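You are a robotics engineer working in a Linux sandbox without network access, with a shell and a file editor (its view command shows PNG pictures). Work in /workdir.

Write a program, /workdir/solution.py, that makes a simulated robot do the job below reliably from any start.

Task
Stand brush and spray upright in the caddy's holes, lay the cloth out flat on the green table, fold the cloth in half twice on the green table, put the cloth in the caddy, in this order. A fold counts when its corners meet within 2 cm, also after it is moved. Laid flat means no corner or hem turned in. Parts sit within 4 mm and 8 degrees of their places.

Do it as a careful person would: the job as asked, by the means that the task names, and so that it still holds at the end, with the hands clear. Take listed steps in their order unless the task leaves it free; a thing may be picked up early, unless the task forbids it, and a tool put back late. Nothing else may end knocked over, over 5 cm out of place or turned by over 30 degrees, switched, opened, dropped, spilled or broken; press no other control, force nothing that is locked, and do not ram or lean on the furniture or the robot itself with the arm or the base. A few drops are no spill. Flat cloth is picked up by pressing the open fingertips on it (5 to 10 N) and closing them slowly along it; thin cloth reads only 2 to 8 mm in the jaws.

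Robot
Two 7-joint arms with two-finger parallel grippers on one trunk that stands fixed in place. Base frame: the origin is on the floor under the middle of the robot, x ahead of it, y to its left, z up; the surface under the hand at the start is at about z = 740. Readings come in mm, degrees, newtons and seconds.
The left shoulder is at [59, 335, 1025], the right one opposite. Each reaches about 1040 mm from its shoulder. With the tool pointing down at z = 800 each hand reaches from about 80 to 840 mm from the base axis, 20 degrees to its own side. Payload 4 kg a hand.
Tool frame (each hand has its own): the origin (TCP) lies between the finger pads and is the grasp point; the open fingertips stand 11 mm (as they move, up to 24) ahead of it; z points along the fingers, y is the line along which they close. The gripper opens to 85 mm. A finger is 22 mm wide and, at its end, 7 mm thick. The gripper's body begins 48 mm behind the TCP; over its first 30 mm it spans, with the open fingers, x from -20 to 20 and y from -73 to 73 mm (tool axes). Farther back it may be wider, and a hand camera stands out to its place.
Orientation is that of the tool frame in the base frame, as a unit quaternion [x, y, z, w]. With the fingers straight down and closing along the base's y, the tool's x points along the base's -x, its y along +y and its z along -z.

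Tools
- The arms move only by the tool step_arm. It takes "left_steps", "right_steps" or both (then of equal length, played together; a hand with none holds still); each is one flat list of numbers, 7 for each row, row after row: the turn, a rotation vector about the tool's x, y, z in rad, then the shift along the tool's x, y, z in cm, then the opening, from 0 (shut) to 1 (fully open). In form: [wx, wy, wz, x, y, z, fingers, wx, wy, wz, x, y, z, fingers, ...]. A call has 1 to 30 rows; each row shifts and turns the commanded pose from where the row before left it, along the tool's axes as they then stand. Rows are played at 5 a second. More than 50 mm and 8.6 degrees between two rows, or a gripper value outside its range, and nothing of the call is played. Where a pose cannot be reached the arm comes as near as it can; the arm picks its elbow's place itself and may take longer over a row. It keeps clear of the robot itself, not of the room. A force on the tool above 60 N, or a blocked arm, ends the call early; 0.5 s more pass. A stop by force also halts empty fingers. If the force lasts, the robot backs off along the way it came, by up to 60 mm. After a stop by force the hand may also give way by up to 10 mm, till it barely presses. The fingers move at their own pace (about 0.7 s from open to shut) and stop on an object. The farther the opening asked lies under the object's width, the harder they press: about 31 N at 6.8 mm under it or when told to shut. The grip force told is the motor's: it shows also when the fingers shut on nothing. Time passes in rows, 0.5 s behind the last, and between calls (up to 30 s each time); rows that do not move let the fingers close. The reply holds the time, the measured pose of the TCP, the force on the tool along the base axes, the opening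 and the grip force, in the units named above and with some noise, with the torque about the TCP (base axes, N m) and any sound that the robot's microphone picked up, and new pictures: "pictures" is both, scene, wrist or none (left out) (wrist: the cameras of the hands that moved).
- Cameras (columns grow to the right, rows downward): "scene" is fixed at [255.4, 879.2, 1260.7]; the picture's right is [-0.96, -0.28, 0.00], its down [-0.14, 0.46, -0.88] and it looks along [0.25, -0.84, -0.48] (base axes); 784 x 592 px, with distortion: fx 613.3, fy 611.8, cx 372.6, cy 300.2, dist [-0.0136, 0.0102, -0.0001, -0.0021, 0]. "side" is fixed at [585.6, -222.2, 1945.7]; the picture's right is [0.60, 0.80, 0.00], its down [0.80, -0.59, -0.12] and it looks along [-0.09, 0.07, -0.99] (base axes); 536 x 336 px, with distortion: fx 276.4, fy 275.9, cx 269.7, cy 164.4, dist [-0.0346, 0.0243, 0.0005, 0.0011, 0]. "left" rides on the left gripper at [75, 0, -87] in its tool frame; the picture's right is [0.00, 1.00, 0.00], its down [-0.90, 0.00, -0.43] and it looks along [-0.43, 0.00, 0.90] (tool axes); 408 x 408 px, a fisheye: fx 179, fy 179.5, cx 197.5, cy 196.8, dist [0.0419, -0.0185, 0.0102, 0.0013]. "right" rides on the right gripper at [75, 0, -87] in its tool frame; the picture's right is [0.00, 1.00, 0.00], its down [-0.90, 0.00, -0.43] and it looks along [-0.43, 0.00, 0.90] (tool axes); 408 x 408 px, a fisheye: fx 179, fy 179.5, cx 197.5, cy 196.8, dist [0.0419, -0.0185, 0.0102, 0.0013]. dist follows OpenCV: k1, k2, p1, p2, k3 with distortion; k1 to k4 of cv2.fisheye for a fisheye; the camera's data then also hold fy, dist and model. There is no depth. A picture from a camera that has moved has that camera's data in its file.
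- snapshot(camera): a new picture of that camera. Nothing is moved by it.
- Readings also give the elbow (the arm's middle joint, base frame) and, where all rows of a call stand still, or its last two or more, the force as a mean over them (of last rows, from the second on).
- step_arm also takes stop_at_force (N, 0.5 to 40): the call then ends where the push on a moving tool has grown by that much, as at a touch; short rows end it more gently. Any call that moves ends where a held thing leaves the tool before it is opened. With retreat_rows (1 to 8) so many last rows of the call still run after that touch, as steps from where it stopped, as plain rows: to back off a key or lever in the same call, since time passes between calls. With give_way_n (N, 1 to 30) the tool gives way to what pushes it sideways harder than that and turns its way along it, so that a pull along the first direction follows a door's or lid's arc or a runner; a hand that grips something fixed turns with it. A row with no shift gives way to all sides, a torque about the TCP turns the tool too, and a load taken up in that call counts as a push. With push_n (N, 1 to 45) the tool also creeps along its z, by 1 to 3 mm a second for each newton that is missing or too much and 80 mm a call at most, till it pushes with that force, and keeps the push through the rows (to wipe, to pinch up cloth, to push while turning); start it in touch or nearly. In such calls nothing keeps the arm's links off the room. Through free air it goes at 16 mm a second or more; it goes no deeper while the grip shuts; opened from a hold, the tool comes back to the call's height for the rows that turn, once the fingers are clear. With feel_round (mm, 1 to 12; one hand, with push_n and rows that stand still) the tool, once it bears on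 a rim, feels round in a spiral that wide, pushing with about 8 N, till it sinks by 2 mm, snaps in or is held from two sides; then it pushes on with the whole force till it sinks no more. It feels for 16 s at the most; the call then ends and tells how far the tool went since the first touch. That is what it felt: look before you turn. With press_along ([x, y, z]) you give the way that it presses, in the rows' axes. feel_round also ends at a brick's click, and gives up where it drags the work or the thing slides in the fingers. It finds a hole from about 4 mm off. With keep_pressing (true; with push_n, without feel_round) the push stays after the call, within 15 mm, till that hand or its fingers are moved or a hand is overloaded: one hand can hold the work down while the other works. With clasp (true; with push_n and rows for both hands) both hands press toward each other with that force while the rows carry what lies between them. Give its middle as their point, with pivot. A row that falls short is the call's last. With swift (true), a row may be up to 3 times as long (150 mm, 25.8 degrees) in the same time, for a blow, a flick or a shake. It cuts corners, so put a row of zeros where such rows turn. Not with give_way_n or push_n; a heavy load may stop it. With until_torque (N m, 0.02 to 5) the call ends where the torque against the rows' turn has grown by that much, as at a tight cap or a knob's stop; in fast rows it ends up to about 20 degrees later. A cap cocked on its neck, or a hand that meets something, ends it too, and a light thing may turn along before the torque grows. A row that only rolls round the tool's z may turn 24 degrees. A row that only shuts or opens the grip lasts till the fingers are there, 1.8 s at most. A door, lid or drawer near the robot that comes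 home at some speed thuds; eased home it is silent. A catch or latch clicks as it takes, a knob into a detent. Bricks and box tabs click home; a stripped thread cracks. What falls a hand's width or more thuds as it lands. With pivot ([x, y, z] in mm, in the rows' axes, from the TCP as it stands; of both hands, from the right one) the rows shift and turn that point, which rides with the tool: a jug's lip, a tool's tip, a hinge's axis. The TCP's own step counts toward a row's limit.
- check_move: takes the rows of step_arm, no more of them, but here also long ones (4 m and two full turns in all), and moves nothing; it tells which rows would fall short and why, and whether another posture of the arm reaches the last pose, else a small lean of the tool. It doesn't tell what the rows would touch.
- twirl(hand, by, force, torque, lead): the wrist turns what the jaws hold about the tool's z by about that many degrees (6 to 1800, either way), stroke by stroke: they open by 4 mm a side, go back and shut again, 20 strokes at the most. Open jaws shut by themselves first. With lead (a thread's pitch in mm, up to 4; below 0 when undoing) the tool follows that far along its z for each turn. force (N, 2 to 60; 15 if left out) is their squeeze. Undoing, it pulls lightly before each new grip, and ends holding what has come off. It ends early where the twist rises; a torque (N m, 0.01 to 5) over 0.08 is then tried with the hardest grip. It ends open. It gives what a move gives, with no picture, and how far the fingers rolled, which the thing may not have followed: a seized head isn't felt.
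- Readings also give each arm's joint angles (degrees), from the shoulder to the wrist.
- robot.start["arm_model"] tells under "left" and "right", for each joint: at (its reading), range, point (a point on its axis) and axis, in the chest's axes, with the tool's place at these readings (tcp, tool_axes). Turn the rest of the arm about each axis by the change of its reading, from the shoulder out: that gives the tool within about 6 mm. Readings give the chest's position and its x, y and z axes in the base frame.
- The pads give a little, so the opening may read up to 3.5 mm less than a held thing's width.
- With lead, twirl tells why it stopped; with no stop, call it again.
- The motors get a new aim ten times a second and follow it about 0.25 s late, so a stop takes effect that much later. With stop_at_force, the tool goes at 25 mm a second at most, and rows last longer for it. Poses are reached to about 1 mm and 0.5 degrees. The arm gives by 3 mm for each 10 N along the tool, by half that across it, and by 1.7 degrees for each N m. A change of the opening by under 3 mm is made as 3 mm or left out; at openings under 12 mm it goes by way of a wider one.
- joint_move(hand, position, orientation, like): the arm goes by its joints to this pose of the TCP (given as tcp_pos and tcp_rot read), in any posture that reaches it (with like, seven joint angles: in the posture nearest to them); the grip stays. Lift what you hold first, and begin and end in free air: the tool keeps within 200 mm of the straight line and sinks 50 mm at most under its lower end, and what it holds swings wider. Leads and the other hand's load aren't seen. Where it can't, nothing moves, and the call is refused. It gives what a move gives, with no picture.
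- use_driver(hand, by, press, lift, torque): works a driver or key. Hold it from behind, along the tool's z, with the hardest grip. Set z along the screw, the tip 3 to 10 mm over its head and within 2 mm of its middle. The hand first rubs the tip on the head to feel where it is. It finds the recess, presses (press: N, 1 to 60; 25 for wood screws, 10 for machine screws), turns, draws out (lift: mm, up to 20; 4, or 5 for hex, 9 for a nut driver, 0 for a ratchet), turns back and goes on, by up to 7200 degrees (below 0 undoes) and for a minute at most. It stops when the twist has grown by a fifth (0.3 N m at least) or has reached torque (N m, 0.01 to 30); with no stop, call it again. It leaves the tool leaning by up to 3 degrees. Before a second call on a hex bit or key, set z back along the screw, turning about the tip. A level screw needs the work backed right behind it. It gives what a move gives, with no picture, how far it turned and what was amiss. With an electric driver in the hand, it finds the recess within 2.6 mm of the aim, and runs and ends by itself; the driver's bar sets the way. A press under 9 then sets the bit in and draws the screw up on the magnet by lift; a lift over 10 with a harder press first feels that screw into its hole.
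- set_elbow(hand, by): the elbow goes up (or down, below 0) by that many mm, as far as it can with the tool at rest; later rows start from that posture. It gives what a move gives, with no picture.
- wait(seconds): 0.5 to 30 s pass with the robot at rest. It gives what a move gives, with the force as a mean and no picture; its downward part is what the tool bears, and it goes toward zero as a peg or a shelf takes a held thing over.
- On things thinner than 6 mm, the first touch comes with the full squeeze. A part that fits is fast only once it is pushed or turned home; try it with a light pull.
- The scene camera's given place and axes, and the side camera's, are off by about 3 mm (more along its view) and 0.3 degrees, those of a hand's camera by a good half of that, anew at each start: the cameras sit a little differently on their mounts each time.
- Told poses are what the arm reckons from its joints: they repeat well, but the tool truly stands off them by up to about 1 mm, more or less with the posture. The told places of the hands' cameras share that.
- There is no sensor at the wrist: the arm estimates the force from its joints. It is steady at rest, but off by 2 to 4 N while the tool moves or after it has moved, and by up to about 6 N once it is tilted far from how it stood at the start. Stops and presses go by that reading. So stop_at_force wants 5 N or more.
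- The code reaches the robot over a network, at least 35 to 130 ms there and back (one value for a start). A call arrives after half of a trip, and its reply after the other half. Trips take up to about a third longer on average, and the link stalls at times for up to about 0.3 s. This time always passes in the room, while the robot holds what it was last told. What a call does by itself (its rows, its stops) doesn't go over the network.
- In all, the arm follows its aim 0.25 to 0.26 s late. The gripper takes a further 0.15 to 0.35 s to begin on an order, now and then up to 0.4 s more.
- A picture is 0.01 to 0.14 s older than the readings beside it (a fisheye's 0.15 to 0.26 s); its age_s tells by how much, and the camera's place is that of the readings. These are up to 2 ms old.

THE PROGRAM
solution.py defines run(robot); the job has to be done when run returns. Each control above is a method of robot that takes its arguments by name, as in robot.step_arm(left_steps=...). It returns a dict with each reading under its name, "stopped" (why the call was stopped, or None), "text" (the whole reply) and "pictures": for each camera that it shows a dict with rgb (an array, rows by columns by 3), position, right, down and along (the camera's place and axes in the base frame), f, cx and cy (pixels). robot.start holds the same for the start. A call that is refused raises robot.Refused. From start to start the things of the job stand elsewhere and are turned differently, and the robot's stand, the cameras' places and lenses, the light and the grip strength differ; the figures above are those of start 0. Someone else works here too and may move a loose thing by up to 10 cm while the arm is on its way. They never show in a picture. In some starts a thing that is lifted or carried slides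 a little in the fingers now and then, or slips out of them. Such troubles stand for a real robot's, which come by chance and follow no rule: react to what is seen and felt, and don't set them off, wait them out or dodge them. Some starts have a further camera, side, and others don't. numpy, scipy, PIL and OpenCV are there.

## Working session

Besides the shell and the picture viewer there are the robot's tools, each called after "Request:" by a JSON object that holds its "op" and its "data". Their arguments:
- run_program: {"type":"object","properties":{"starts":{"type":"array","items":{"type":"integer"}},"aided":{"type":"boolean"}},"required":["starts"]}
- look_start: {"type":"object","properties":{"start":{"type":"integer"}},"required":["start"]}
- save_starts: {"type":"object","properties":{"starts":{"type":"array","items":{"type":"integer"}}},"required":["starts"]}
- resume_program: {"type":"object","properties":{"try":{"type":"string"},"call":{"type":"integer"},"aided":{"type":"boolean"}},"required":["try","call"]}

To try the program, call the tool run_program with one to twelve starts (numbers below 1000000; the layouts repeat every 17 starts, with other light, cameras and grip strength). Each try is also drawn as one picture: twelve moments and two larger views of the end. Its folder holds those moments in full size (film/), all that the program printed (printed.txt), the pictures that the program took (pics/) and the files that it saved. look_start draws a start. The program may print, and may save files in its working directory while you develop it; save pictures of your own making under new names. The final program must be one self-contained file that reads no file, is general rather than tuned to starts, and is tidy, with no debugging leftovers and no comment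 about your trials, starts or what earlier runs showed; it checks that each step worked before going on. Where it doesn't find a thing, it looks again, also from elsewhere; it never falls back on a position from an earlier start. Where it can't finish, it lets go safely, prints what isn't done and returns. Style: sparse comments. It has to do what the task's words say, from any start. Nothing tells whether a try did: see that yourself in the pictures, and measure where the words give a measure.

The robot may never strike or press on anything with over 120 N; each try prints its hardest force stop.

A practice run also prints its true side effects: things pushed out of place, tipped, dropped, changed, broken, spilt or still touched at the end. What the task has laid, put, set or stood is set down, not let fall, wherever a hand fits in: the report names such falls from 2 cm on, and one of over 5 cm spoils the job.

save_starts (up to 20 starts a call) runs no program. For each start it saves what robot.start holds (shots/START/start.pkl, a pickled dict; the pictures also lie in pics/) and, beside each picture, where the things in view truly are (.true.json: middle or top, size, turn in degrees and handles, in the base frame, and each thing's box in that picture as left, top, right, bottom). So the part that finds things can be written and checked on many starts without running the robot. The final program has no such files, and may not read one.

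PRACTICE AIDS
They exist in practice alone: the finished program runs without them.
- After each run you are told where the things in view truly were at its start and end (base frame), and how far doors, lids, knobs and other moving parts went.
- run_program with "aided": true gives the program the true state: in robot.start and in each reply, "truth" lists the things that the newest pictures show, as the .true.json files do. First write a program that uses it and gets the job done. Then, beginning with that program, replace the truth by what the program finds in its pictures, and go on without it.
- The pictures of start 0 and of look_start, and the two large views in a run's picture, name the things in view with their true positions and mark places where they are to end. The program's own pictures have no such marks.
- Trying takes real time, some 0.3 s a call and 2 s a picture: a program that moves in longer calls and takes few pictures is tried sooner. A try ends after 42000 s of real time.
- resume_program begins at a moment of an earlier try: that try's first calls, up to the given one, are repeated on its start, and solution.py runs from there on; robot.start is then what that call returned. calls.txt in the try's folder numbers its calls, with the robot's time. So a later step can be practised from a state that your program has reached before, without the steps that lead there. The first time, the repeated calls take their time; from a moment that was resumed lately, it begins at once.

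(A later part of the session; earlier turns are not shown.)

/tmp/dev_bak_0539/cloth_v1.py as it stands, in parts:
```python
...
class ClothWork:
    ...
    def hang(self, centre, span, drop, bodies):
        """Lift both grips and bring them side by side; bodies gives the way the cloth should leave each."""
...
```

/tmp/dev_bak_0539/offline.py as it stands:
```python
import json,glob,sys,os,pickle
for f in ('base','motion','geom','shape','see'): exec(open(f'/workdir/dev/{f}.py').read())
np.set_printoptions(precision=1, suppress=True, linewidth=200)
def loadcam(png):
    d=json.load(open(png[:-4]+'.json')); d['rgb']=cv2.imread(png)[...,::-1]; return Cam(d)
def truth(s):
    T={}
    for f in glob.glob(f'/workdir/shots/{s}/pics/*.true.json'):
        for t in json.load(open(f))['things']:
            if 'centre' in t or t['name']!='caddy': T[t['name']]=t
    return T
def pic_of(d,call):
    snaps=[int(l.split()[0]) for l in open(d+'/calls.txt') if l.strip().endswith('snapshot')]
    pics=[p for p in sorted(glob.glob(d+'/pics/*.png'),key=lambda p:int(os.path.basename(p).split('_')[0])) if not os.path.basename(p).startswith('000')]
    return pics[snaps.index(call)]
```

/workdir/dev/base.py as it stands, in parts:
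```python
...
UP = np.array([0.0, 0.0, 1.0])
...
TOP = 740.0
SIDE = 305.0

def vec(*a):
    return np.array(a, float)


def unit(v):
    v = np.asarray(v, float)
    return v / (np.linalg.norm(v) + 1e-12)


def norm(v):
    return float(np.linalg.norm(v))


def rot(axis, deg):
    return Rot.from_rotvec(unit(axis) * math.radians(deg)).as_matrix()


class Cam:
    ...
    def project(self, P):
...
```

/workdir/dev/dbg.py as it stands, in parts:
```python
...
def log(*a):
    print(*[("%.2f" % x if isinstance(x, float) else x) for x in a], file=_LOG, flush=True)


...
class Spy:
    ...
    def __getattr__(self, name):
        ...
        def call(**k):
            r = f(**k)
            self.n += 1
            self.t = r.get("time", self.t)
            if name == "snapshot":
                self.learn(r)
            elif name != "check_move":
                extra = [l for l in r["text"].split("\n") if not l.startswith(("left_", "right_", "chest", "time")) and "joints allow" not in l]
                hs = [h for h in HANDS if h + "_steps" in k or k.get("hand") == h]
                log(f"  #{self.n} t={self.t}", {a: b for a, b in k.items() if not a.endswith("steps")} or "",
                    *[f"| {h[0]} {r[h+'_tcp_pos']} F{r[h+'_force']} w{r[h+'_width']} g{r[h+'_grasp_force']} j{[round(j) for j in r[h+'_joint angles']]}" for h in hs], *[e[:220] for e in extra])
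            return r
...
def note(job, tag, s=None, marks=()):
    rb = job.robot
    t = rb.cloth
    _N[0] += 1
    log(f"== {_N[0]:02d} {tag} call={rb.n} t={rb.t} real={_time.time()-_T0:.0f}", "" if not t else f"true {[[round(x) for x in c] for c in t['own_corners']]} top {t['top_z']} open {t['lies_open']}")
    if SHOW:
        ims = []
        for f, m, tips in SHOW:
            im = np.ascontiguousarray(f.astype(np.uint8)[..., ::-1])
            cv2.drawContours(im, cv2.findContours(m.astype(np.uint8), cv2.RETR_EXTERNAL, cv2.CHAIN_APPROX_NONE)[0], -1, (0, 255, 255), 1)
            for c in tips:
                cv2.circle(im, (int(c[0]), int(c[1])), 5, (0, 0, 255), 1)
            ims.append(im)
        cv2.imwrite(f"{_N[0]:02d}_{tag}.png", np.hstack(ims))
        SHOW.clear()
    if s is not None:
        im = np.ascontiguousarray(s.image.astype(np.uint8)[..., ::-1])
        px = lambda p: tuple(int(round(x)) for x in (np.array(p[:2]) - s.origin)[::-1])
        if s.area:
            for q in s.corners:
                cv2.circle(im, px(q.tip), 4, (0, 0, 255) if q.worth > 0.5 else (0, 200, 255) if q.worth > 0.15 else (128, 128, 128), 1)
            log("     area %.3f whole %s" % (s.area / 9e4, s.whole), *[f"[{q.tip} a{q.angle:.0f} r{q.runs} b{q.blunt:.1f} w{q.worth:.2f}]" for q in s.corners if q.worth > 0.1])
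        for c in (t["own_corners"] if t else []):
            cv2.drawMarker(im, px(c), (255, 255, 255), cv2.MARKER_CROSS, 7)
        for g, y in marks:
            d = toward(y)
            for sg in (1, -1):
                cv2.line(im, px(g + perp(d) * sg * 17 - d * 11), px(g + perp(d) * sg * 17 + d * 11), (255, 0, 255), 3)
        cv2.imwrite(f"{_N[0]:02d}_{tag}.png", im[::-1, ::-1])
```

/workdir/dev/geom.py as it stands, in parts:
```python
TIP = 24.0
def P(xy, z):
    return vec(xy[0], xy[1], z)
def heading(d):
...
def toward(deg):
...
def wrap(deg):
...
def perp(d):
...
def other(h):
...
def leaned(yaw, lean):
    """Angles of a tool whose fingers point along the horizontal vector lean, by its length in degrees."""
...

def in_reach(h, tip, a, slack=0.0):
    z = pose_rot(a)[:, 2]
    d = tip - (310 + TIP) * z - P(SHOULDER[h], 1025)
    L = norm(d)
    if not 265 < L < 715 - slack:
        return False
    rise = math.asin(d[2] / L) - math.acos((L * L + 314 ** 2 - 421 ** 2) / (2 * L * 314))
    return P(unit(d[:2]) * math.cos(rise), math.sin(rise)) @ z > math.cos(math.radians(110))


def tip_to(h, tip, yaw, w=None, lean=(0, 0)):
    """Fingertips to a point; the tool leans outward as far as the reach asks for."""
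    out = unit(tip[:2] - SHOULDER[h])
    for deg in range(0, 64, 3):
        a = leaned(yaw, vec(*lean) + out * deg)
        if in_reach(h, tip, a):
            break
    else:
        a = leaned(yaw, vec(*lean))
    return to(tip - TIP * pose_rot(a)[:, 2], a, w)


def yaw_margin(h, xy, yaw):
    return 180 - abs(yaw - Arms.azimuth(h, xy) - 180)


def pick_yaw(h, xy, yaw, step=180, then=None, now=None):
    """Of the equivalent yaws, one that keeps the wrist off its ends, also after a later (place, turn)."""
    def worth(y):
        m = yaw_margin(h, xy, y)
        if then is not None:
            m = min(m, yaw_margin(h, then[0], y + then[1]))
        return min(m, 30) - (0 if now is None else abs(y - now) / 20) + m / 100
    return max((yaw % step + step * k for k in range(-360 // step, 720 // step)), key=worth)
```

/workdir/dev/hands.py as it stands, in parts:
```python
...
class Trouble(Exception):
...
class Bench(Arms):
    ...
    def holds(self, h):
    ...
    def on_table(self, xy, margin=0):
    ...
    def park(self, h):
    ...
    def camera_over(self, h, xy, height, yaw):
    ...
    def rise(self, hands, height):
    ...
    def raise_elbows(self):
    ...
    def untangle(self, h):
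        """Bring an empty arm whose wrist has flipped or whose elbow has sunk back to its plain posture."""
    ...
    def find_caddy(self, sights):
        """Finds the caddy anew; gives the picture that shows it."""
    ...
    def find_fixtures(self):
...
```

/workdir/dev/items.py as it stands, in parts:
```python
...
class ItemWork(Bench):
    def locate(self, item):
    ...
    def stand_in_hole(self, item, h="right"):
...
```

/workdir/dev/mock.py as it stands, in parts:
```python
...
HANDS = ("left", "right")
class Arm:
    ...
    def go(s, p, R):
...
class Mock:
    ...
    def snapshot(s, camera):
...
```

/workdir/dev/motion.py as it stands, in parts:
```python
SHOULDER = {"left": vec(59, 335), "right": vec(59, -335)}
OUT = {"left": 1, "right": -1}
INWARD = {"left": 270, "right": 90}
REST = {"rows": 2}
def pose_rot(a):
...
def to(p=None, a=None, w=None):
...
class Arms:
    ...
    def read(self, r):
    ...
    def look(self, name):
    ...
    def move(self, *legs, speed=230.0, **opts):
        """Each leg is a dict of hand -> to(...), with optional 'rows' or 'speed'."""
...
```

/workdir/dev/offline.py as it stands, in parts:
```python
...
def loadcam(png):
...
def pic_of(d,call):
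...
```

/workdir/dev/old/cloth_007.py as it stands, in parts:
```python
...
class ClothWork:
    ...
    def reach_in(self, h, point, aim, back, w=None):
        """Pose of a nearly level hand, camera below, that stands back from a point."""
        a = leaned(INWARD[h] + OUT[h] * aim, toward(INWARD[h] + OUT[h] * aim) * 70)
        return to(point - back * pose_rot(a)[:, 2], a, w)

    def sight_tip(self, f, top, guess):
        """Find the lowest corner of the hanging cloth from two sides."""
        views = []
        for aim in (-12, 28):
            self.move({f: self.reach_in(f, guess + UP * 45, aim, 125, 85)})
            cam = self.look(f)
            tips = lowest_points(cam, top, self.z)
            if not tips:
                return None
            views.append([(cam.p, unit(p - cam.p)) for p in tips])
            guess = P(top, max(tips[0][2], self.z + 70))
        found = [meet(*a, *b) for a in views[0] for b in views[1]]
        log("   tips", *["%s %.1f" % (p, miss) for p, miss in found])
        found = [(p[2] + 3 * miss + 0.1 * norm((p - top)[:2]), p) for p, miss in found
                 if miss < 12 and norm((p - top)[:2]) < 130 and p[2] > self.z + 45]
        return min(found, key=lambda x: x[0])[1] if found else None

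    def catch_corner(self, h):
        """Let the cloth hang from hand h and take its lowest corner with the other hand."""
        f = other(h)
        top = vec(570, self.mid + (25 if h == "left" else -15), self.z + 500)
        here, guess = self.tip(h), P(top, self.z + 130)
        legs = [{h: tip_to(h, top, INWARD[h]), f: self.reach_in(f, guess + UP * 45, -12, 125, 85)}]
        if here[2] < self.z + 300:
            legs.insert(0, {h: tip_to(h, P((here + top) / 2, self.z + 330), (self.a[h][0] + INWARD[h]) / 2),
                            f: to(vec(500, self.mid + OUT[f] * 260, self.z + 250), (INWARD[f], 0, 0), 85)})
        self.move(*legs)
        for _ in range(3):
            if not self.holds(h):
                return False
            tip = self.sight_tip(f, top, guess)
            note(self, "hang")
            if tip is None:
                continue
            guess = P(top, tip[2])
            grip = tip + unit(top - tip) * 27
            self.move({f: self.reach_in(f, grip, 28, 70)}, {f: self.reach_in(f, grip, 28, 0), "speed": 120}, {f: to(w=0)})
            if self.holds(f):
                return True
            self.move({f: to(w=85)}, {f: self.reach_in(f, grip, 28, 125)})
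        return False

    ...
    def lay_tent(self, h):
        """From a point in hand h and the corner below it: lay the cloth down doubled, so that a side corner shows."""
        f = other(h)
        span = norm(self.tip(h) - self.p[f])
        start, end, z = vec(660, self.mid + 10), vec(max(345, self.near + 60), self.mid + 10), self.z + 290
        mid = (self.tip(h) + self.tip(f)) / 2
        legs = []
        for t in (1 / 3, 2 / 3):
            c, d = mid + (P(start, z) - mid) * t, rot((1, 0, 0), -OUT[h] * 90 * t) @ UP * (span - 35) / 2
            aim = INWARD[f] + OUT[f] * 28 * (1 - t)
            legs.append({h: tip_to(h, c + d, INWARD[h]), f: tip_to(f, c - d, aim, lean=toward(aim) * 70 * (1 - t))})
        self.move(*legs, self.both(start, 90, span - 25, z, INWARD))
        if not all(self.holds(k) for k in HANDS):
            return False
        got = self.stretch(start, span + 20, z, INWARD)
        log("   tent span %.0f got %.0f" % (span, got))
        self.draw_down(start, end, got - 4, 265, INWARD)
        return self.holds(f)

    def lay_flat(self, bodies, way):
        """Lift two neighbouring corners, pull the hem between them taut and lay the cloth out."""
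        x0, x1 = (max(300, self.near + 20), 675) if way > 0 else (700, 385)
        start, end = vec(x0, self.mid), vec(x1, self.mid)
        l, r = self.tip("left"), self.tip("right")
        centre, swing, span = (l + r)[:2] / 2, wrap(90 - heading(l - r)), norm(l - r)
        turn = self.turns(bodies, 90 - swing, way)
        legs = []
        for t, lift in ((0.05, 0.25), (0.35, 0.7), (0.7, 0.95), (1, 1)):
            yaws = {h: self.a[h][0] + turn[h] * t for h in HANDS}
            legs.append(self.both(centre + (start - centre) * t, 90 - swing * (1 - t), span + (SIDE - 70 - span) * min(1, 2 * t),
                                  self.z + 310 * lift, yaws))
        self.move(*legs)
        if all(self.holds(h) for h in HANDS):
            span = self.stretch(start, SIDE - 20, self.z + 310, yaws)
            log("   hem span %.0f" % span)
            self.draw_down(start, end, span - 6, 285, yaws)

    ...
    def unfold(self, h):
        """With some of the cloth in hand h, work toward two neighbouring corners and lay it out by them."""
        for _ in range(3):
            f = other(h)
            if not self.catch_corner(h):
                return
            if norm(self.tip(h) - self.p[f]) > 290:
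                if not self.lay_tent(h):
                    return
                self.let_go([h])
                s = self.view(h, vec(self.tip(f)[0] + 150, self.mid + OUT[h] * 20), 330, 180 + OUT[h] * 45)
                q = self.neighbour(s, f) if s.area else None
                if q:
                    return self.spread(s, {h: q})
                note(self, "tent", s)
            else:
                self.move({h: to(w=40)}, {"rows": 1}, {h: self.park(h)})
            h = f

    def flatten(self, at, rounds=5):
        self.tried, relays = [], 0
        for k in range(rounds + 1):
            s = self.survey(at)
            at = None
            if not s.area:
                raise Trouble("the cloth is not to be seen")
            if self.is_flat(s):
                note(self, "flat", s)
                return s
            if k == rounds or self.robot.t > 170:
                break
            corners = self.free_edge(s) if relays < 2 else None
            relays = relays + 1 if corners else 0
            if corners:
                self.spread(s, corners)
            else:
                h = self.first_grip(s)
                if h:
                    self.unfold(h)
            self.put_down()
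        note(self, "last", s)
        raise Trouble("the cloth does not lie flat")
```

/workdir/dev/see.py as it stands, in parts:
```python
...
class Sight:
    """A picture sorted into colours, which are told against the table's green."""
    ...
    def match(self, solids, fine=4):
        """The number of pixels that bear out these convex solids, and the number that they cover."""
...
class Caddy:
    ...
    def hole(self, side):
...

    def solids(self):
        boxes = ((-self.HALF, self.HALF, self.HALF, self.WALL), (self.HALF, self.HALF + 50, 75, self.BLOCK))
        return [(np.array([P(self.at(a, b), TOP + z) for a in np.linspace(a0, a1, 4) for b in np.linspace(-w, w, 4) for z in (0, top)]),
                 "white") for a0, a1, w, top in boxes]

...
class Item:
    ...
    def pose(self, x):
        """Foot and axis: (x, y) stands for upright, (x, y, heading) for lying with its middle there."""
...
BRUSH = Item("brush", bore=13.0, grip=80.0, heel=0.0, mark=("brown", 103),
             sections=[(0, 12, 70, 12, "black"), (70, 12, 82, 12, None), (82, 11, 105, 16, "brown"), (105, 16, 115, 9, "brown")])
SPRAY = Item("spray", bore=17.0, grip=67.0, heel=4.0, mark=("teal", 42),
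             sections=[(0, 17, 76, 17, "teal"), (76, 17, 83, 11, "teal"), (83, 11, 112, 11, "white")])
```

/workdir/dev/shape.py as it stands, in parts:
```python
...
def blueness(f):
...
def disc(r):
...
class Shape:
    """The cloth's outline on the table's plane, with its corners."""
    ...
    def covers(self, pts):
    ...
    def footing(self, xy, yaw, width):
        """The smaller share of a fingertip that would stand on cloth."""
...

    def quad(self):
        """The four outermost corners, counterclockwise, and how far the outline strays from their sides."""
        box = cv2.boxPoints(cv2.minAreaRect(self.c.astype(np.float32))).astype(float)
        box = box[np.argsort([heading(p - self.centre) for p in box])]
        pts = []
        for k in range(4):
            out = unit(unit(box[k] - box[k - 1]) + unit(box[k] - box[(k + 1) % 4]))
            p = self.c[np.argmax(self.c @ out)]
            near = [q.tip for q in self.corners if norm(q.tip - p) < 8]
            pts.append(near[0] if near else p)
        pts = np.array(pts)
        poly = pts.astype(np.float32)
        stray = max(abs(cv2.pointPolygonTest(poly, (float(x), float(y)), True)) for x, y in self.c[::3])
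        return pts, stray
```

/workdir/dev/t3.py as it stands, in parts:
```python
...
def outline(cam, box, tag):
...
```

```bash
cd /workdir && sed -i 's/^SIDE = 305.0/SIDE = 310.0/' dev/base.py && python3 - <<'E'
p='dev/geom.py'; s=open(p).read()
old=s[s.index("def tip_to("):s.index("def yaw_margin")]
new='''def tip_to(h, tip, yaw, w=None, lean=(0, 0)):
    """Fingertips to a point; the tool leans outward or inward as far as the reach asks for."""
    out = unit(tip[:2] - SHOULDER[h])
    ways = (leaned(yaw, vec(*lean) + out * deg) for deg in sorted(range(-24, 64, 3), key=abs))
    a = next((a for a in ways if in_reach(h, tip, a)), leaned(yaw, vec(*lean)))
    return to(tip - TIP * pose_rot(a)[:, 2], a, w)


'''
s=s.replace(old,new)
s=s.replace("def in_reach(h, tip, a, slack=0.0):","def in_reach(h, tip, a):").replace("715 - slack","715")
old=s[s.index("def pick_yaw("):]
new='''def pick_yaw(h, xy, yaw, step=180, then=None, now=None, shun=()):
    """Of the equivalent yaws, one that keeps the camera off the shunned places and the wrist off its ends,
    also after a later (place, turn)."""
    def worth(y):
        m = yaw_margin(h, xy, y)
        if then is not None:
            m = min(m, yaw_margin(h, then[0], y + then[1]))
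        blocked = any(norm(xy[:2] - toward(y) * 75 - p) < 60 for p in shun)
        return min(m, 30) - (0 if now is None else abs(y - now) / 20) + m / 100 - 25 * blocked
    return max((yaw % step + step * k for k in range(-360 // step, 720 // step)), key=worth)
'''
s=s.replace(old,new)
open(p,'w').write(s)
E
cat > dev/hang.py <<'E'


def hanging_tips(cam, top):
    """The lowest tips of the cloth that hangs from top, on the upright plane through top that faces the camera."""
    side = perp(unit((top - cam.p)[:2]))
    S, Z = np.meshgrid(np.arange(-140.0, 140), np.arange(top[2] - 40, TOP - 40, -1))
    pts = np.concatenate([top[:2] + S[..., None] * side, Z[..., None]], -1)
    uv = cam.project(pts).astype(np.float32)
    f = cv2.GaussianBlur(cv2.remap(cam.rgb, uv[..., 0], uv[..., 1], cv2.INTER_LINEAR).astype(np.float32), (0, 0), 1.2)
    r, g, b = np.moveaxis(f, -1, 0)
    blue = (blueness(f) > 0.055) & (g - r > 0.4 * (b - r)) & (b > 45)
    labels, n = ndimage.label(cv2.morphologyEx(blue.astype(np.uint8), cv2.MORPH_OPEN, disc(1)))
    sizes = np.bincount(labels.ravel())[1:]
    if not n or sizes.max() < 500:
        return []
    mask = labels == 1 + np.argmax(sizes)
    pale = ((b - r) / (r + g + b + 30) > 0.06) & (b > g) & (b > 70)
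    mask = ndimage.binary_dilation(mask, np.array([[0, 0, 0], [0, 1, 0], [1, 1, 1]]), 45, pale)
    depth = np.where(mask.any(0), len(mask) - 1 - np.argmax(mask[::-1], 0), -1)
    tips = {}
    for c in np.argsort(-depth, kind="stable"):
        near = np.arange(max(0, c - 20), min(len(depth), c + 21))
        if depth[c] >= max(depth[near].max(), depth.max() - 45) and all(abs(c - k) > 20 for k in tips):
            tips[c] = pts[depth[c], int(near[depth[near] >= depth[c] - 3].mean())]
    SHOW.append((f, mask, [(c, depth[c]) for c in tips]))  #D
    return list(tips.values())


def lowest_tip(views, top):
    """The lowest tip that two views, each a camera's place and the tips it sees, agree on."""
    (p, ps), (q, qs) = views
    found = []
    for u in (tip - p for tip in ps):
        for v in (tip - q for tip in qs):
            s, t = np.linalg.lstsq(np.array([u[:2], -v[:2]]).T, (q - p)[:2], rcond=None)[0]
            tip, higher = sorted((p + s * u, q + t * v), key=lambda x: x[2])
            if higher[2] - tip[2] < 45 and norm((tip - top)[:2]) < 130 and tip[2] > TOP + 60:
                found.append((higher[2] + 0.5 * (higher[2] - tip[2]) + 0.1 * norm((tip - top)[:2]), tip))
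    return min(found, key=lambda x: x[0], default=[0, None])[1]
E
cat > /tmp/t_hang.py <<'E'
exec(open('/workdir/dev/offline.py').read())
SHOW=[]
exec(open('/workdir/dev/hang.py').read())
import re
errs=[]
for d in sorted(glob.glob('/workdir/runs/007_start*')):
    L=open(d+'/log.txt').read().split('\n')
    top=None
    for i,l in enumerate(L):
        m=re.match(r'== \d+ hang call=(\d+).*true (\[\[.*\]\]) top',l)
        if not m: continue
        call=int(m.group(1)); cs=np.array(eval(m.group(2)),float)
        try: cams=[loadcam(pic_of(d,call-2)),loadcam(pic_of(d,call))]
        except Exception as e: continue
        tops=[np.array(eval(x)) for ll in L[:i] for x in re.findall(r'\| [lr] (\[[^\]]*\])',ll) if eval(x)[2]>1200]
        top=tops[-1]-UP*24+vec(15,0,0)
        v=[(c.p,hanging_tips(c,top)) for c in cams]
        t=lowest_tip(v,top)
        low=cs[np.argmin(cs[:,2])]
        if t is None: print(d[-8:],call,'none',[len(x[1]) for x in v],low); continue
        k=np.argmin(np.linalg.norm(cs-t,axis=1)); e=t-cs[k]
        errs.append(e)
        if norm(e)>14 or cs[k][2]>low[2]+15: print(d[-8:],call,e,cs[k][2]-low[2])
errs=np.array(errs); print(len(errs),np.median(errs,0),np.percentile(np.abs(errs),90,axis=0))
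E
python3 /tmp/t_hang.py
```

```text
_start13 10 none [0, 0] [ 611.  -64. 1067.]
_start13 12 none [0, 0] [ 613.  -63. 1067.]
_start13 24 [-6.9 21.1  6.7] 0.0
_start13 31 [ -8.9 -15.4   7.6] 0.0
_start19 62 [-1.9 13.8  3.1] 0.0
_start19 66 [-5.6 19.3 16.4] 0.0
_start19 70 [-7.4 15.6 16. ] 0.0
7_start5 11 [ 8.  16.   1.4] 0.0
7_start5 22 [  1.6 -40.3 -38.4] 0.0
7_start5 51 [ 16.7  31.7 -13.1] 0.0
7_start5 82 [ -6.4 -28.3   7.4] 0.0
7_start8 24 [  8.6 -16.5  -4.2] 0.0
7_start8 50 [-49.9  21.1 -17.9] 0.0
7_start8 64 [-0.5 21.7 -9.6] 0.0
7_start8 68 [ -0.8  17.8 -11.1] 0.0
7_start8 72 [ -2.3  18.8 -13.5] 0.0
72 [ 0.5 -0.8 -0.7] [ 7.9 18.7  9.4]
```

```bash
cd /workdir && cat >> /tmp/t_hang.py <<'E'
ims=[]
for s,call in ((5,22),(8,50),(5,51),(5,82),(13,24),(8,64)):
    d=f'/workdir/runs/007_start{s}'
    L=open(d+'/log.txt').read().split('\n')
    i=[i for i,l in enumerate(L) if re.match(rf'== \d+ hang call={call} ',l)][0]
    cs=np.array(eval(re.search(r'true (\[\[.*\]\]) top',L[i]).group(1)),float)
    top=[np.array(eval(x)) for ll in L[:i] for x in re.findall(r'\| [lr] (\[[^\]]*\])',ll) if eval(x)[2]>1200][-1]-UP*24+vec(15,0,0)
    SHOW.clear()
    for c in (call-2,call): hanging_tips(loadcam(pic_of(d,c)),top)
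    for f,m,tips in SHOW:
        im=np.ascontiguousarray(f.astype(np.uint8)[...,::-1])
        cv2.drawContours(im,cv2.findContours(m.astype(np.uint8),cv2.RETR_EXTERNAL,cv2.CHAIN_APPROX_NONE)[0],-1,(0,255,255),1)
        for c in tips: cv2.circle(im,(int(c[0]),int(c[1])),5,(0,0,255),1)
        ims.append(im[150:490])
cv2.imwrite('/tmp/a.png',np.vstack([np.hstack(ims[:6]),np.hstack(ims[6:])]))
E
python3 /tmp/t_hang.py >/dev/null
```

```text
(no output)
```

View /tmp/a.png

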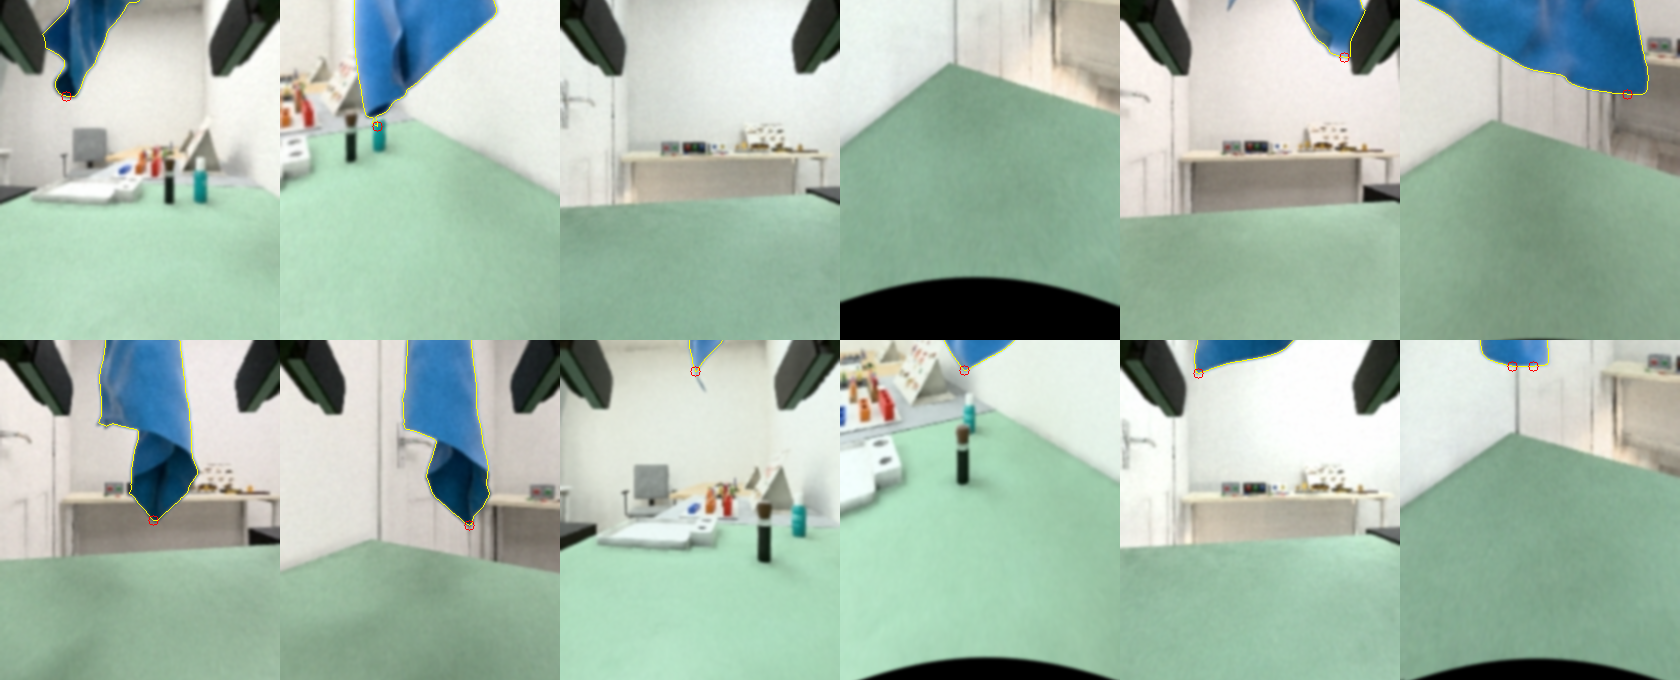

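```bash
cd /workdir && cat > dev/cloth.py <<'E'


# ---------------------------------------------------------------- handling the cloth

class ClothHands(Bench):
    def shape(self, h, z=1.5):
        return Shape(self.look(h), (self.near - 40, self.far, self.right, self.left + 40), TOP + z)

    def view(self, h, xy, height=420, yaw=180, z=1.5):
        """The cloth from straight above, by one hand's camera; an idle hand goes out of the way."""
        idle = [k for k in HANDS if not self.holds(k)]
        self.move(*self.rise(idle, 110), {k: self.camera_over(k, xy, height, yaw) if k == h else self.park(k) for k in idle}, REST)
        return self.shape(h, z)

    def survey(self, at, z):
        for h in HANDS:
            self.untangle(h)
        for elsewhere in (vec(480, self.mid + 200), self.caddy.centre, vec(660, self.mid)):
            for _ in range(2):
                s = self.view("left" if at[1] > -100 else "right", at, z=z)
                if not s.area or (s.whole and norm(s.centre - at) < 170):
                    break
                at = s.centre
            if s.area:
                return s
            at = elsewhere
        raise Trouble("the cloth is not to be seen")

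    def grip_at(self, h, xy, yaw, pitch=0, then=None):
        """Place and angles for a pinch, with both fingertips level; None where the hand does not get to it."""
        holes = [self.caddy.hole(side) for side in (1, -1)]
        if not self.on_table(xy, 15) or min(norm(xy - p) for p in holes) < 85:
            return None
        yaw = pick_yaw(h, xy, yaw, then=then, now=INWARD[h], shun=holes)
        ways = (vec(yaw, p, 0) for p in sorted(range(-15, 16, 5), key=lambda p: abs(p - pitch)))
        return next(((xy, a) for a in ways if in_reach(h, P(xy, TOP), a)), None)

    def pinch(self, grips, width, pile=0, seen=None):
        """Press the open fingertips on the cloth and close them along it, unless it has left where it was seen."""
        def at(height, w=None):
            ahead = TIP - 13 * (width / 85) ** 2.6
            return {h: to(P(xy, TOP + height + abs(a[1]) / 5) - ahead * pose_rot(a)[:, 2], a, w) for h, (xy, a) in grips.items()}
        idle = [h for h in HANDS if not self.holds(h)]
        self.move(*self.rise(idle, 90), {**{h: self.park(h) for h in idle}, **at(110, width)}, *([REST] if seen else []))
        if seen and self.shape(next(iter(grips))).beyond(seen) > 700:
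            log("   moved!")  #D
            return False
        self.move(at(pile + 25), {**at(pile + 4.5), "speed": 100})
        self.move(*[{h: to(w=w) for h in grips} for w in (width, *np.linspace(width, 10, round(width / 10) + 1))], push_n=7)
        self.move({h: to(self.p[h] + UP * 3.5) for h in grips}, {h: to(w=0) for h in grips})
        if any(self.last[h + "_grasp_force"] < 8 for h in grips):
            self.move({h: to(self.p[h] + UP * 2) for h in grips}, {"rows": 4})
        log("   pinched", *[self.width(h) for h in grips])  #D
        return all(self.holds(h) for h in grips)

    def let_go(self, hands, width=30):
        self.move({h: to(w=width) for h in hands}, {"rows": 2}, {h: to(self.p[h] + UP * 70) for h in hands}, speed=150)

    def put_down(self):
        """Lower whatever the hands hold to the table and let it go."""
        shut = [h for h in HANDS if self.w[h] == 0]
        high = [h for h in shut if self.holds(h) and self.tip(h)[2] > TOP + 35]
        if high:
            self.move({h: tip_to(h, vec(480, self.mid + OUT[h] * 90, TOP + 20), self.a[h][0]) for h in high})
        if shut:
            self.let_go(shut)

    def abreast(self, centre, line, span, height, yaws, lean=0):
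        """Leg that holds both hands' fingertips level, the left ones toward line, with the wrists leaning apart."""
        d = toward(line)
        return {h: tip_to(h, P(centre + OUT[h] * d * span / 2, TOP + height), yaws[h], lean=-OUT[h] * d * lean) for h in HANDS}

    def draw_down(self, start, end, hang, pose, speed):
        """Lay hanging cloth by drawing it along the table faster than it is lowered."""
        path = ((0.2, hang - 14), (0.53, 0.56 * hang - 4), (0.86, 0.13 * hang + 6), (1, 6))
        self.move(*[pose(start + (end - start) * t, height) for t, height in path], speed=speed)


class Unfolding(ClothHands):
    tried = ()

    def reach_in(self, h, point, aim, back, w=None):
        """Pose of a nearly level hand, camera below, that stands back from a point."""
        yaw = INWARD[h] + OUT[h] * aim
        a = leaned(yaw, toward(yaw) * 76)
        return to(point - back * pose_rot(a)[:, 2], a, w)

    def sight_tip(self, h, top, height):
        """Find the lowest corner of the hanging cloth from two sides."""
        views = []
        for _ in range(4):
            self.move({h: self.reach_in(h, P(top, height + 50), (-25, 15)[len(views)], 125, 85)}, REST)
            cam = self.look(h)
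            tips = hanging_tips(cam, top)
            was, height = height, np.clip(tips[0][2] if tips else height + 90, TOP + 100, top[2] - 170)
            if tips and height < was + 45:
                views.append((cam.p, tips))
            if len(views) == 2:
                return lowest_tip(views, top), height
        return None, height

    def catch_corner(self, h):
        """Let the cloth hang from hand h and take its lowest corner with the other hand."""
        f, here = other(h), self.tip(h)
        top, height = vec(520, self.mid + (25 if h == "left" else -15), TOP + 520), TOP + 170
        legs = [{h: tip_to(h, top, INWARD[h]), f: self.reach_in(f, P(top, height + 50), -25, 125, 85)}, {"rows": 3}]
        if here[2] < TOP + 300:
            over = here if here[1] < self.mid - 170 else (here + top) / 2
            legs.insert(0, {h: tip_to(h, P(over, TOP + 350), (self.a[h][0] + INWARD[h]) / 2),
                            f: to(vec(480, self.mid + OUT[f] * 270, TOP + 270), (INWARD[f], 0, 0), 85)})
        self.move(*legs)
        for back in (8, -4, -4):
            if not self.holds(h):
                break
            tip, height = self.sight_tip(f, top, height)
            note(self, "hang")  #D
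            log("   tip", tip)  #D
            if tip is not None:
                grip = tip + unit(top - tip) * 27
                self.move({f: self.reach_in(f, grip, 5, 80)}, {f: self.reach_in(f, grip, 5, back), "speed": 120}, {f: to(w=0)})
                if self.holds(f):
                    return self.holds(h)
                self.move({f: to(w=85)}, {"rows": 1}, {f: self.reach_in(f, grip, 5, 125)})
        return False

    def stretch(self, centre, most, height, yaws):
        self.move(self.abreast(centre, 90, most, height, yaws), stop_at_force=5, speed=25)
        return norm(self.tip("left") - self.tip("right"))

    def lay_doubled(self, h):
        """From a point in hand h and the corner below it, lay the cloth down doubled, so that a side corner shows."""
        f = other(h)
        span, middle = norm(self.tip(h) - self.p[f]), (self.tip(h) + self.tip(f)) / 2
        start, end = vec(720, self.mid + 10), vec(max(345, self.near + 60), self.mid + 10)
        legs = []
        for t in (1 / 3, 2 / 3):
            c, d = middle + (P(start, TOP + 290) - middle) * t, rot((1, 0, 0), -OUT[h] * 90 * t) @ UP * (span - 35) / 2
            legs.append({h: tip_to(h, c + d, INWARD[h]), f: tip_to(f, c - d, INWARD[f], lean=toward(INWARD[f]) * 76 * (1 - t))})
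        self.move(*legs, self.abreast(start, 90, span - 25, 290, INWARD))
        if all(map(self.holds, HANDS)):
            taut = self.stretch(start, span + 15, 290, INWARD) - 4
            log("   tent span %.0f got %.0f" % (span, taut))  #D
            self.draw_down(start, end, 270, lambda xy, height: self.abreast(xy, 90, taut, height, INWARD), 200)
        return self.holds(f) and self.tip(f)[2] < TOP + 20

    def lay_flat(self, way, span=None):
        """Lift the two held corners with the hem taut between them, and lay the cloth out behind them."""
        start, end = (vec(x, self.mid) for x in ((285, 690) if way > 0 else (750, 360)))
        left, right = self.tip("left")[:2], self.tip("right")[:2]
        centre, swing, now = (left + right) / 2, wrap(90 - heading(left - right)), norm(left - right)
        legs = []
        for t, height in ((0.05, 80), (0.35, 220), (0.7, 295), (1, 305)):
            yaws = {h: self.a[h][0] + swing * t for h in HANDS}
            legs.append(self.abreast(centre + (start - centre) * t, 90 - swing * (1 - t),
                                     now + ((span or SIDE - 75) - now) * min(1, 2 * t), height, yaws))
        self.move(*legs, {"rows": 3})
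        if all(map(self.holds, HANDS)):
            span = span or self.stretch(start, SIDE - 35, 305, yaws) - 5
            log("   hem span %.0f" % span)  #D
            self.draw_down(start, end, 282, lambda xy, height: self.abreast(xy, 90, span, height, yaws), 200)

    def corner_grip(self, s, h, tip, inward, then=None):
        depth = next((d for d in range(28, 58, 2) if s.footing(tip + inward * d, heading(inward), 40) > 0.7), 58)
        return self.grip_at(h, tip + inward * depth, heading(inward), then=then)

    def side_corner(self, s, h):
        """Tip and inward direction of the corner that lies one hem from the corner in hand h."""
        here = self.tip(h)[:2]
        corners = [q for q in s.corners if q.worth > 0.3 and SIDE - 70 < norm(here - q.tip) < SIDE + 5
                   and max(side @ unit(here - q.tip) for side in q.sides) > 0.9 and q.tip[0] > s.c[:, 0].max() - 25]
        if corners:
            best = max(corners, key=lambda q: q.worth)
            return best.tip, best.inward
        tip = s.c[s.c[:, 0] > s.c[:, 0].max() - 3].mean(0)
        return (tip, vec(-1, 0)) if 190 < norm(here - tip) < SIDE + 10 and tip[0] > here[0] + 100 else None

    def unfold(self, h):
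        """With some of the cloth in hand h, work toward two neighbouring corners and lay it out by them."""
        for _ in range(3):
            f = other(h)
            if not self.catch_corner(h):
                return
            if norm(self.tip(h) - self.p[f]) < 290:
                self.move({h: to(w=40)}, {"rows": 2}, {h: self.park(h)})
            elif self.lay_doubled(h):
                self.let_go([h])
                s = self.view(h, vec(self.tip(f)[0] + 150, self.mid + OUT[h] * 20), 330, 180 + OUT[h] * 45)
                corner = s.area and self.side_corner(s, f)
                grip = corner and self.corner_grip(s, h, *corner, then=(vec(285, self.mid + OUT[h] * 135), OUT[h] * 50))
                note(self, "tent", s, [grip] if grip else [])  #D
                if grip:
                    return self.pinch({h: grip}, 40) and self.lay_flat(1)
            else:
                return
            h = f

    def hem_grips(self, s):
        """Grips just inside two sound corners with a whole hem between them, the way to lay and the span."""
        found = []
        for p, q in ((p, q) for p in s.corners for q in s.corners if min(p.worth, q.worth) > 0.4):
            d, length = unit(q.tip - p.tip), norm(q.tip - p.tip)
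            if not SIDE - 30 < length < SIDE + 15 or p.sides[0] @ d < 0.95 or q.sides[1] @ d > -0.95:
                continue
            way = 1 if d[1] > 0 else -1
            line, grips = heading(d * way), {}
            for h, c, along, across in (("right" if way > 0 else "left", p, *p.sides), ("left" if way > 0 else "right", q, *q.sides[::-1])):
                later = vec(285 if way > 0 else 500, self.mid + OUT[h] * 140)
                grips[h] = self.grip_at(h, c.tip + along * 16 + across * 29, line, then=(later, 90 - line))
            if all(grips.values()):
                found.append((p.worth * q.worth + 0.3 * abs(d[1]), grips, way, np.clip(length, SIDE - 8, SIDE + 2) - 33))
        return max(found, key=lambda x: x[0])[1:] if found else None

    def any_grip(self, s):
        """A hand and its grip on the most promising corner of the outline."""
        found = []
        spots = [(q.tip, q.inward, q.worth + 0.1 * q.seen + norm(q.tip - s.centre) / 500) for q in s.corners]
        for tip, inward, worth in spots + [(s.centre + (28, 0), vec(-1, 0), -0.5)]:
            for h in HANDS:
                grip = self.corner_grip(s, h, tip, inward)
                if grip and self.caddy.room(grip[0]) > 45:
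                    again = sum(norm(grip[0] - xy) < 25 for xy in self.tried)
                    found.append((worth - norm(grip[0] - SHOULDER[h]) / 3000 - 0.5 * again, h, grip))
        if not found:
            raise Trouble("the cloth is out of reach")
        return max(found, key=lambda x: x[0])[1:]

    def open_out(self, s):
        hem = self.hem_grips(s) if self.relaid < 3 else None
        self.relaid = self.relaid + 1 if hem else 0
        if hem:
            note(self, "relay", s, hem[0].values())  #D
            if self.pinch(hem[0], 40):
                self.lay_flat(*hem[1:])
        else:
            h, grip = self.any_grip(s)
            self.tried += (grip[0],)
            note(self, "first", s, [grip])  #D
            if self.pinch({h: grip}, 40):
                self.unfold(h)


class Folding(ClothHands):
    def ridge_fold(self, s, ends, width, lean, end, pile, bias):
        """Pinch the cloth at both ends of its middle line, lift it till it hangs doubled and lay it down so."""
        line = heading(ends[0] - ends[1])
        d = toward(line)
        way = perp(d) if abs(line) < 45 else -perp(d)
        grips = {h: self.grip_at(h, s.rim(p - way * bias, -OUT[h] * d) - OUT[h] * d * 15, line, -lean) for h, p in zip(HANDS, ends)}
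        note(self, "fold", s, [g for g in grips.values() if g])  #D
        if not all(grips.values()):
            return self.open_out(s)
        if not self.pinch(grips, width, pile, s):
            return
        centre, span = sum(xy for xy, _ in grips.values()) / 2, norm(self.tip("left") - self.tip("right"))
        square, hang = 90 * round(line / 90), (SIDE - width) / 2 + 7
        yaws = {h: self.a[h][0] + square - line for h in HANDS}
        start = end - 205 * toward(90 - square)
        self.move(self.abreast(centre, line, span, hang + 25, {h: self.a[h][0] for h in HANDS}, lean),
                  self.abreast(start, square, span, hang + 22, yaws, lean), {"rows": 3}, speed=130)
        self.robot.snapshot(camera="scene"); note(self, "hung")  #D
        if all(map(self.holds, HANDS)):
            self.draw_down(start, end, hang, lambda xy, height: self.abreast(xy, square, span, height + pile / 2, yaws, lean), 130)

    def halve(self, s):
        ends = max(s.middle_lines(), key=lambda ends: ends[0][0] - ends[1][0])
        self.ridge_fold(s, ends, (60, 46)[K % 2], 0, vec(520, self.mid + 85), 0, 2)

    def quarter(self, s):
        ends = max(s.middle_lines(), key=lambda ends: ends[0][1] - ends[1][1])
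        self.ridge_fold(s, ends, 64, 10, vec(560, self.mid), 2, (2, 6)[K // 2 % 2])

    def stow(self, s, h="right"):
        """Pinch all layers beside the last fold and draw the packet over the tray's wall into the caddy."""
        fold, edge = max(s.middle_lines(), key=lambda ends: ends[0][0] - ends[1][0])
        d = unit(fold - edge)
        width, inside = ((60, 37), (70, 42), (56, 20))[K % 3]
        self.find_caddy([Sight(self.look("right"))])
        grip = self.grip_at(h, s.rim(fold, -d) - d * inside, heading(d) + 90)
        note(self, "stow", s, [grip])  #D
        if not grip or not self.pinch({h: grip}, width, 5, s):
            return
        hang, yaw = SIDE / 2 - inside - width / 2 + 12, pick_yaw(h, self.caddy.centre, self.caddy.yaw + 90, 360)

        def at(ahead, height):
            return {h: tip_to(h, P(self.caddy.at(ahead, 0), TOP + height), yaw)}
        self.move({h: to(self.p[h] + UP * (hang + 50) - P(d, 0) * 40)}, at(-135, hang + 50), REST, speed=130)
        self.robot.snapshot(camera="scene"); self.look(h); note(self, "hung")  #D
        if self.holds(h):
            self.move(at(-135, hang + 12), at(-95, hang + 6), at(15, 32), at(72 - inside, 14), speed=110)
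            self.let_go([h], 35)
E
cat > dev/job.py <<'E'


# ---------------------------------------------------------------- the job

class Job(ItemWork, Unfolding, Folding):
    STEPS = ("stand the brush in the caddy", "stand the spray in the caddy", "lay the cloth out flat",
             "fold the cloth in half", "fold the cloth a second time", "put the cloth in the caddy")
    done = relaid = 0

    def stage(self, s):
        """How many of the cloth's four steps its outline bears out."""
        corners, stray = s.quad()
        sides = np.sort(np.linalg.norm(corners - np.roll(corners, 1, 0), axis=1))
        skew = abs(norm(corners[0] - corners[2]) - norm(corners[1] - corners[3]))
        tc = np.array(self.robot.cloth["own_corners"]) if self.robot.cloth else np.zeros((4, 3))  #D
        gaps = np.sort([norm(tc[i] - tc[j]) for i in range(4) for j in range(i)]).round()  #D
        log("   stage? area %.3f stray %.1f skew %.1f whole %s" % (s.area / SIDE ** 2, stray, skew, s.whole), sides, "gaps", gaps, "open", self.robot.cloth and self.robot.cloth["lies_open"])  #D
        if not s.whole:
            return 0
        if sides[0] > SIDE - 13 and s.area > 0.93 * SIDE ** 2 and stray < 10 and skew < 22:
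            return 1
        if sides[0] > 135 and sides[1] < 175 and SIDE - 20 < sides[2] and sides[3] < SIDE + 20 and stray < 15:
            return 2
        if sides[0] > 125 and sides[3] < 185 and stray < 20:
            return 4 if all(self.caddy.room(p) < 0 for p in corners) else 3
        return 0

    def stand_items(self):
        self.raise_elbows()
        self.find_fixtures()
        self.places = {item: self.locate(item) for item in (BRUSH, SPRAY)}
        sights = self.sights
        for item in self.places:
            self.sights = sights
            self.stand_in_hole(item)
            self.done += 1

    def do_cloth(self):
        stage, at = 0, vec(480, self.mid + 120)
        for _ in range(30):
            s = self.survey(at, (1.5, 3, 6, 10)[stage])
            seen = self.stage(s)
            stage = seen if seen <= stage + 1 else 0
            self.done = 2 + stage
            if stage == 4 or self.robot.t > 300 or self.stowed:  #D
                note(self, "end%d" % stage, s)  #D
                return  #D
            if stage == 4:
                return
            self.stowed = stage == 3  #D
            (self.open_out, self.halve, self.quarter, self.stow)[stage](s)
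            self.put_down()
            at = self.caddy.centre if stage == 3 else vec(520, self.mid)
        raise Trouble("the cloth would not take its shape")


def run(robot):
    robot = Spy(robot)  #D
    job = Job(robot)
    job.stowed = False  #D
    try:
        job.stand_items()
        job.do_cloth()
    except Trouble as e:
        log("TROUBLE", e)
    log("end real", _time.time() - _T0, "t", robot.t, "done", job.done)  #D
E
python3 - <<'E'
p='/workdir/dev/shape.py'; s=open(p).read()
s=s.replace('''    def quad(self):''','''    def rim(self, xy, inward):
        """Where a line through a point near the outline enters the cloth."""
        line = xy + np.arange(-20, 25, 0.5)[:, None] * inward
        return line[np.argmax(self.covers(line))]

    def beyond(self, earlier):
        """The area that lies outside an earlier outline."""
        return int((self.mask & (1 - cv2.dilate(earlier.mask, disc(7)))).sum()) if self.area else math.inf

    def middle_lines(self):
        corners = self.quad()[0]
        middles = (corners + np.roll(corners, 1, 0)) / 2
        return [(middles[k], middles[k - 2]) for k in range(4)]

    def quad(self):''')
open(p,'w').write(s)
p='/workdir/dev/see.py'; s=open(p).read()
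s=s.replace('''    def solids(self):
        boxes''','''    def room(self, xy):
        """How far a place lies outside the tray; below 0 within it."""
        d = toward(self.yaw)
        return max(abs((xy - self.centre) @ d), abs((xy - self.centre) @ perp(d))) - self.HALF

    def solids(self):
        boxes''')
open(p,'w').write(s)
p='/workdir/dev/dbg.py'; s=open(p).read()
s=s.replace('''            d = toward(y)
''','''            d = toward(y[0])
''')
open(p,'w').write(s)
E
cat dev/mock.py | head -100
```

```text
"""Kinematic stand-in for the robot, to catch coding errors and unreachable poses before a real try."""
import pickle, sys, os, math, numpy as np, cv2
from scipy.spatial.transform import Rotation as Rot
HANDS = ("left", "right")


class Arm:
    def __init__(s, m):
        s.m = {k: np.array(v, float) for k, v in m.items()}
        s.q = s.m["at"].copy()

    def fk(s, q):
        R, t, pts, axs = np.eye(3), np.array([0, 0, 1024.7]), [], []
        for i in range(7):
            p, a = s.m["point"][i], s.m["axis"][i]
            pts.append(R @ p + t); axs.append(R @ a)
            Ri = Rot.from_rotvec(a / np.linalg.norm(a) * math.radians(q[i] - s.m["at"][i])).as_matrix()
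            t = t + R @ (p - Ri @ p); R = R @ Ri
        return R @ s.m["tcp"] + t, R @ s.m["tool_axes"].T, np.array(pts), np.array(axs)

    def go(s, p, R):
        for it in range(40):
            P, Q, pts, axs = s.fk(s.q)
            e = np.r_[p - P, 300 * Rot.from_matrix(R @ Q.T).as_rotvec()]
            if np.abs(e).max() < 0.3: break
            J = np.r_[np.cross(axs, P - pts).T, 300 * axs.T]
            lo, hi = s.m["range"].T
            free = np.where(np.minimum(s.q - lo, hi - s.q) < 8, 0.1, 1.0)
            Jw = J * free
            dq = free * (Jw.T @ np.linalg.solve(Jw @ Jw.T + 30 * np.eye(6), e))
            s.q = np.clip(s.q + np.degrees(dq) / max(1, np.abs(np.degrees(dq)).max() / 6), lo, hi)
        s.pts = np.array([pts[1], pts[3], pts[5], P - 60 * Q[:, 2]])
        return np.linalg.norm(e[:3]), np.degrees(np.linalg.norm(e[3:]) / 300)


def gap(a, b):
    t = np.linspace(0, 1, 15)[:, None]
    A = np.concatenate([a[i] + (a[i + 1] - a[i]) * t for i in range(3)]); B = np.concatenate([b[i] + (b[i + 1] - b[i]) * t for i in range(3)])
    return np.linalg.norm(A[:, None] - B, axis=2).min() - 92


class Mock:
    class Refused(Exception): pass

    def __init__(s, k, Cam, script):
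        s.start = pickle.load(open(f"/workdir/shots/{k}/start.pkl", "rb"))
        s.Cam, s.script, s.t, s.n = Cam, script, 0, 0
        s.arm = {h: Arm(s.start["arm_model"][h]) for h in HANDS}
        s.p = {h: np.array(s.start[h + "_tcp_pos"], float) for h in HANDS}
        s.R = {h: Rot.from_quat(s.start[h + "_tcp_rot"]).as_matrix() for h in HANDS}
        s.w = {h: 85.0 for h in HANDS}
        for h in HANDS: s.arm[h].go(s.p[h], s.R[h])
        s.truth = None

    def reply(s, text=""):
        r = {"time": round(s.t, 1), "stopped": None, "text": text, "pictures": {}, "truth": s.truth}
        for h in HANDS:
            r.update({h + "_tcp_pos": s.p[h].round(1).tolist(), h + "_tcp_rot": Rot.from_matrix(s.R[h]).as_quat().tolist(), h + "_force": [0, 0, 0], h + "_torque": [0, 0, 0],
                      h + "_width": round(max(s.w[h], s.script.held(s, h)), 1), h + "_grasp_force": 20, h + "_joint angles": s.arm[h].q.tolist()})
        return r

    def step_arm(s, left_steps=None, right_steps=None, **o):
        rows = {h: np.reshape(x, (-1, 7)) for h, x in zip(HANDS, (left_steps, right_steps)) if x is not None}
        n = {len(x) for x in rows.values()}
        assert len(n) == 1 and 1 <= max(n) <= 30
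        text = []
        for i in range(max(n)):
            for h, x in rows.items():
                k = 3 if o.get("swift") else 1
                assert np.linalg.norm(x[i, 3:6]) <= 5 * k and np.linalg.norm(x[i, :3]) <= math.radians(8.6 * k) and 0 <= x[i, 6] <= 1, (h, i, x[i])
                s.p[h] = s.p[h] + s.R[h] @ x[i, 3:6] * 10
                s.R[h] = s.R[h] @ Rot.from_rotvec(x[i, :3]).as_matrix()
                s.w[h] = x[i, 6] * 85
                e = s.arm[h].go(s.p[h], s.R[h])
                if e[0] > 2 or e[1] > 1: text.append(f"MOCK {h} row {i} short {e[0]:.0f} mm {e[1]:.0f} deg")
            g = gap(s.arm["left"].pts, s.arm["right"].pts)
            if g < 25: text.append(f"MOCK row {i} arms gap {g:.0f}")
        s.t += max(n) * 0.2 + 0.6
        return s.reply("\n".join(text[:1] + text[1:][-1:]))

    def wait(s, seconds):
        s.t += seconds
        return s.reply()

    def snapshot(s, camera):
        pic = dict(s.start["pictures"][camera])
        if camera in HANDS:
            R = s.R[camera]
            pic.update(position=s.p[camera] + R @ [75, 0, -87], right=R @ [0, 1, 0], down=R @ [-0.9, 0, -0.43], along=R @ [-0.43, 0, 0.9])
            cam = s.Cam(pic)
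            im = np.full((408, 408, 3), (150, 185, 155), np.uint8)
            for poly, colour in s.script.polys(s, cam):
                poly = np.array(poly, float)
                pts = np.concatenate([a + (b - a) * np.linspace(0, 1, 30)[:, None] for a, b in zip(poly, np.roll(poly, -1, 0))])
                cv2.fillPoly(im, [np.round(cam.project(pts) * 16).astype(np.int32)], colour, cv2.LINE_AA, 4)
            pic["rgb"] = im
        r = s.reply(); r["pictures"] = {camera: pic}
        return r
```

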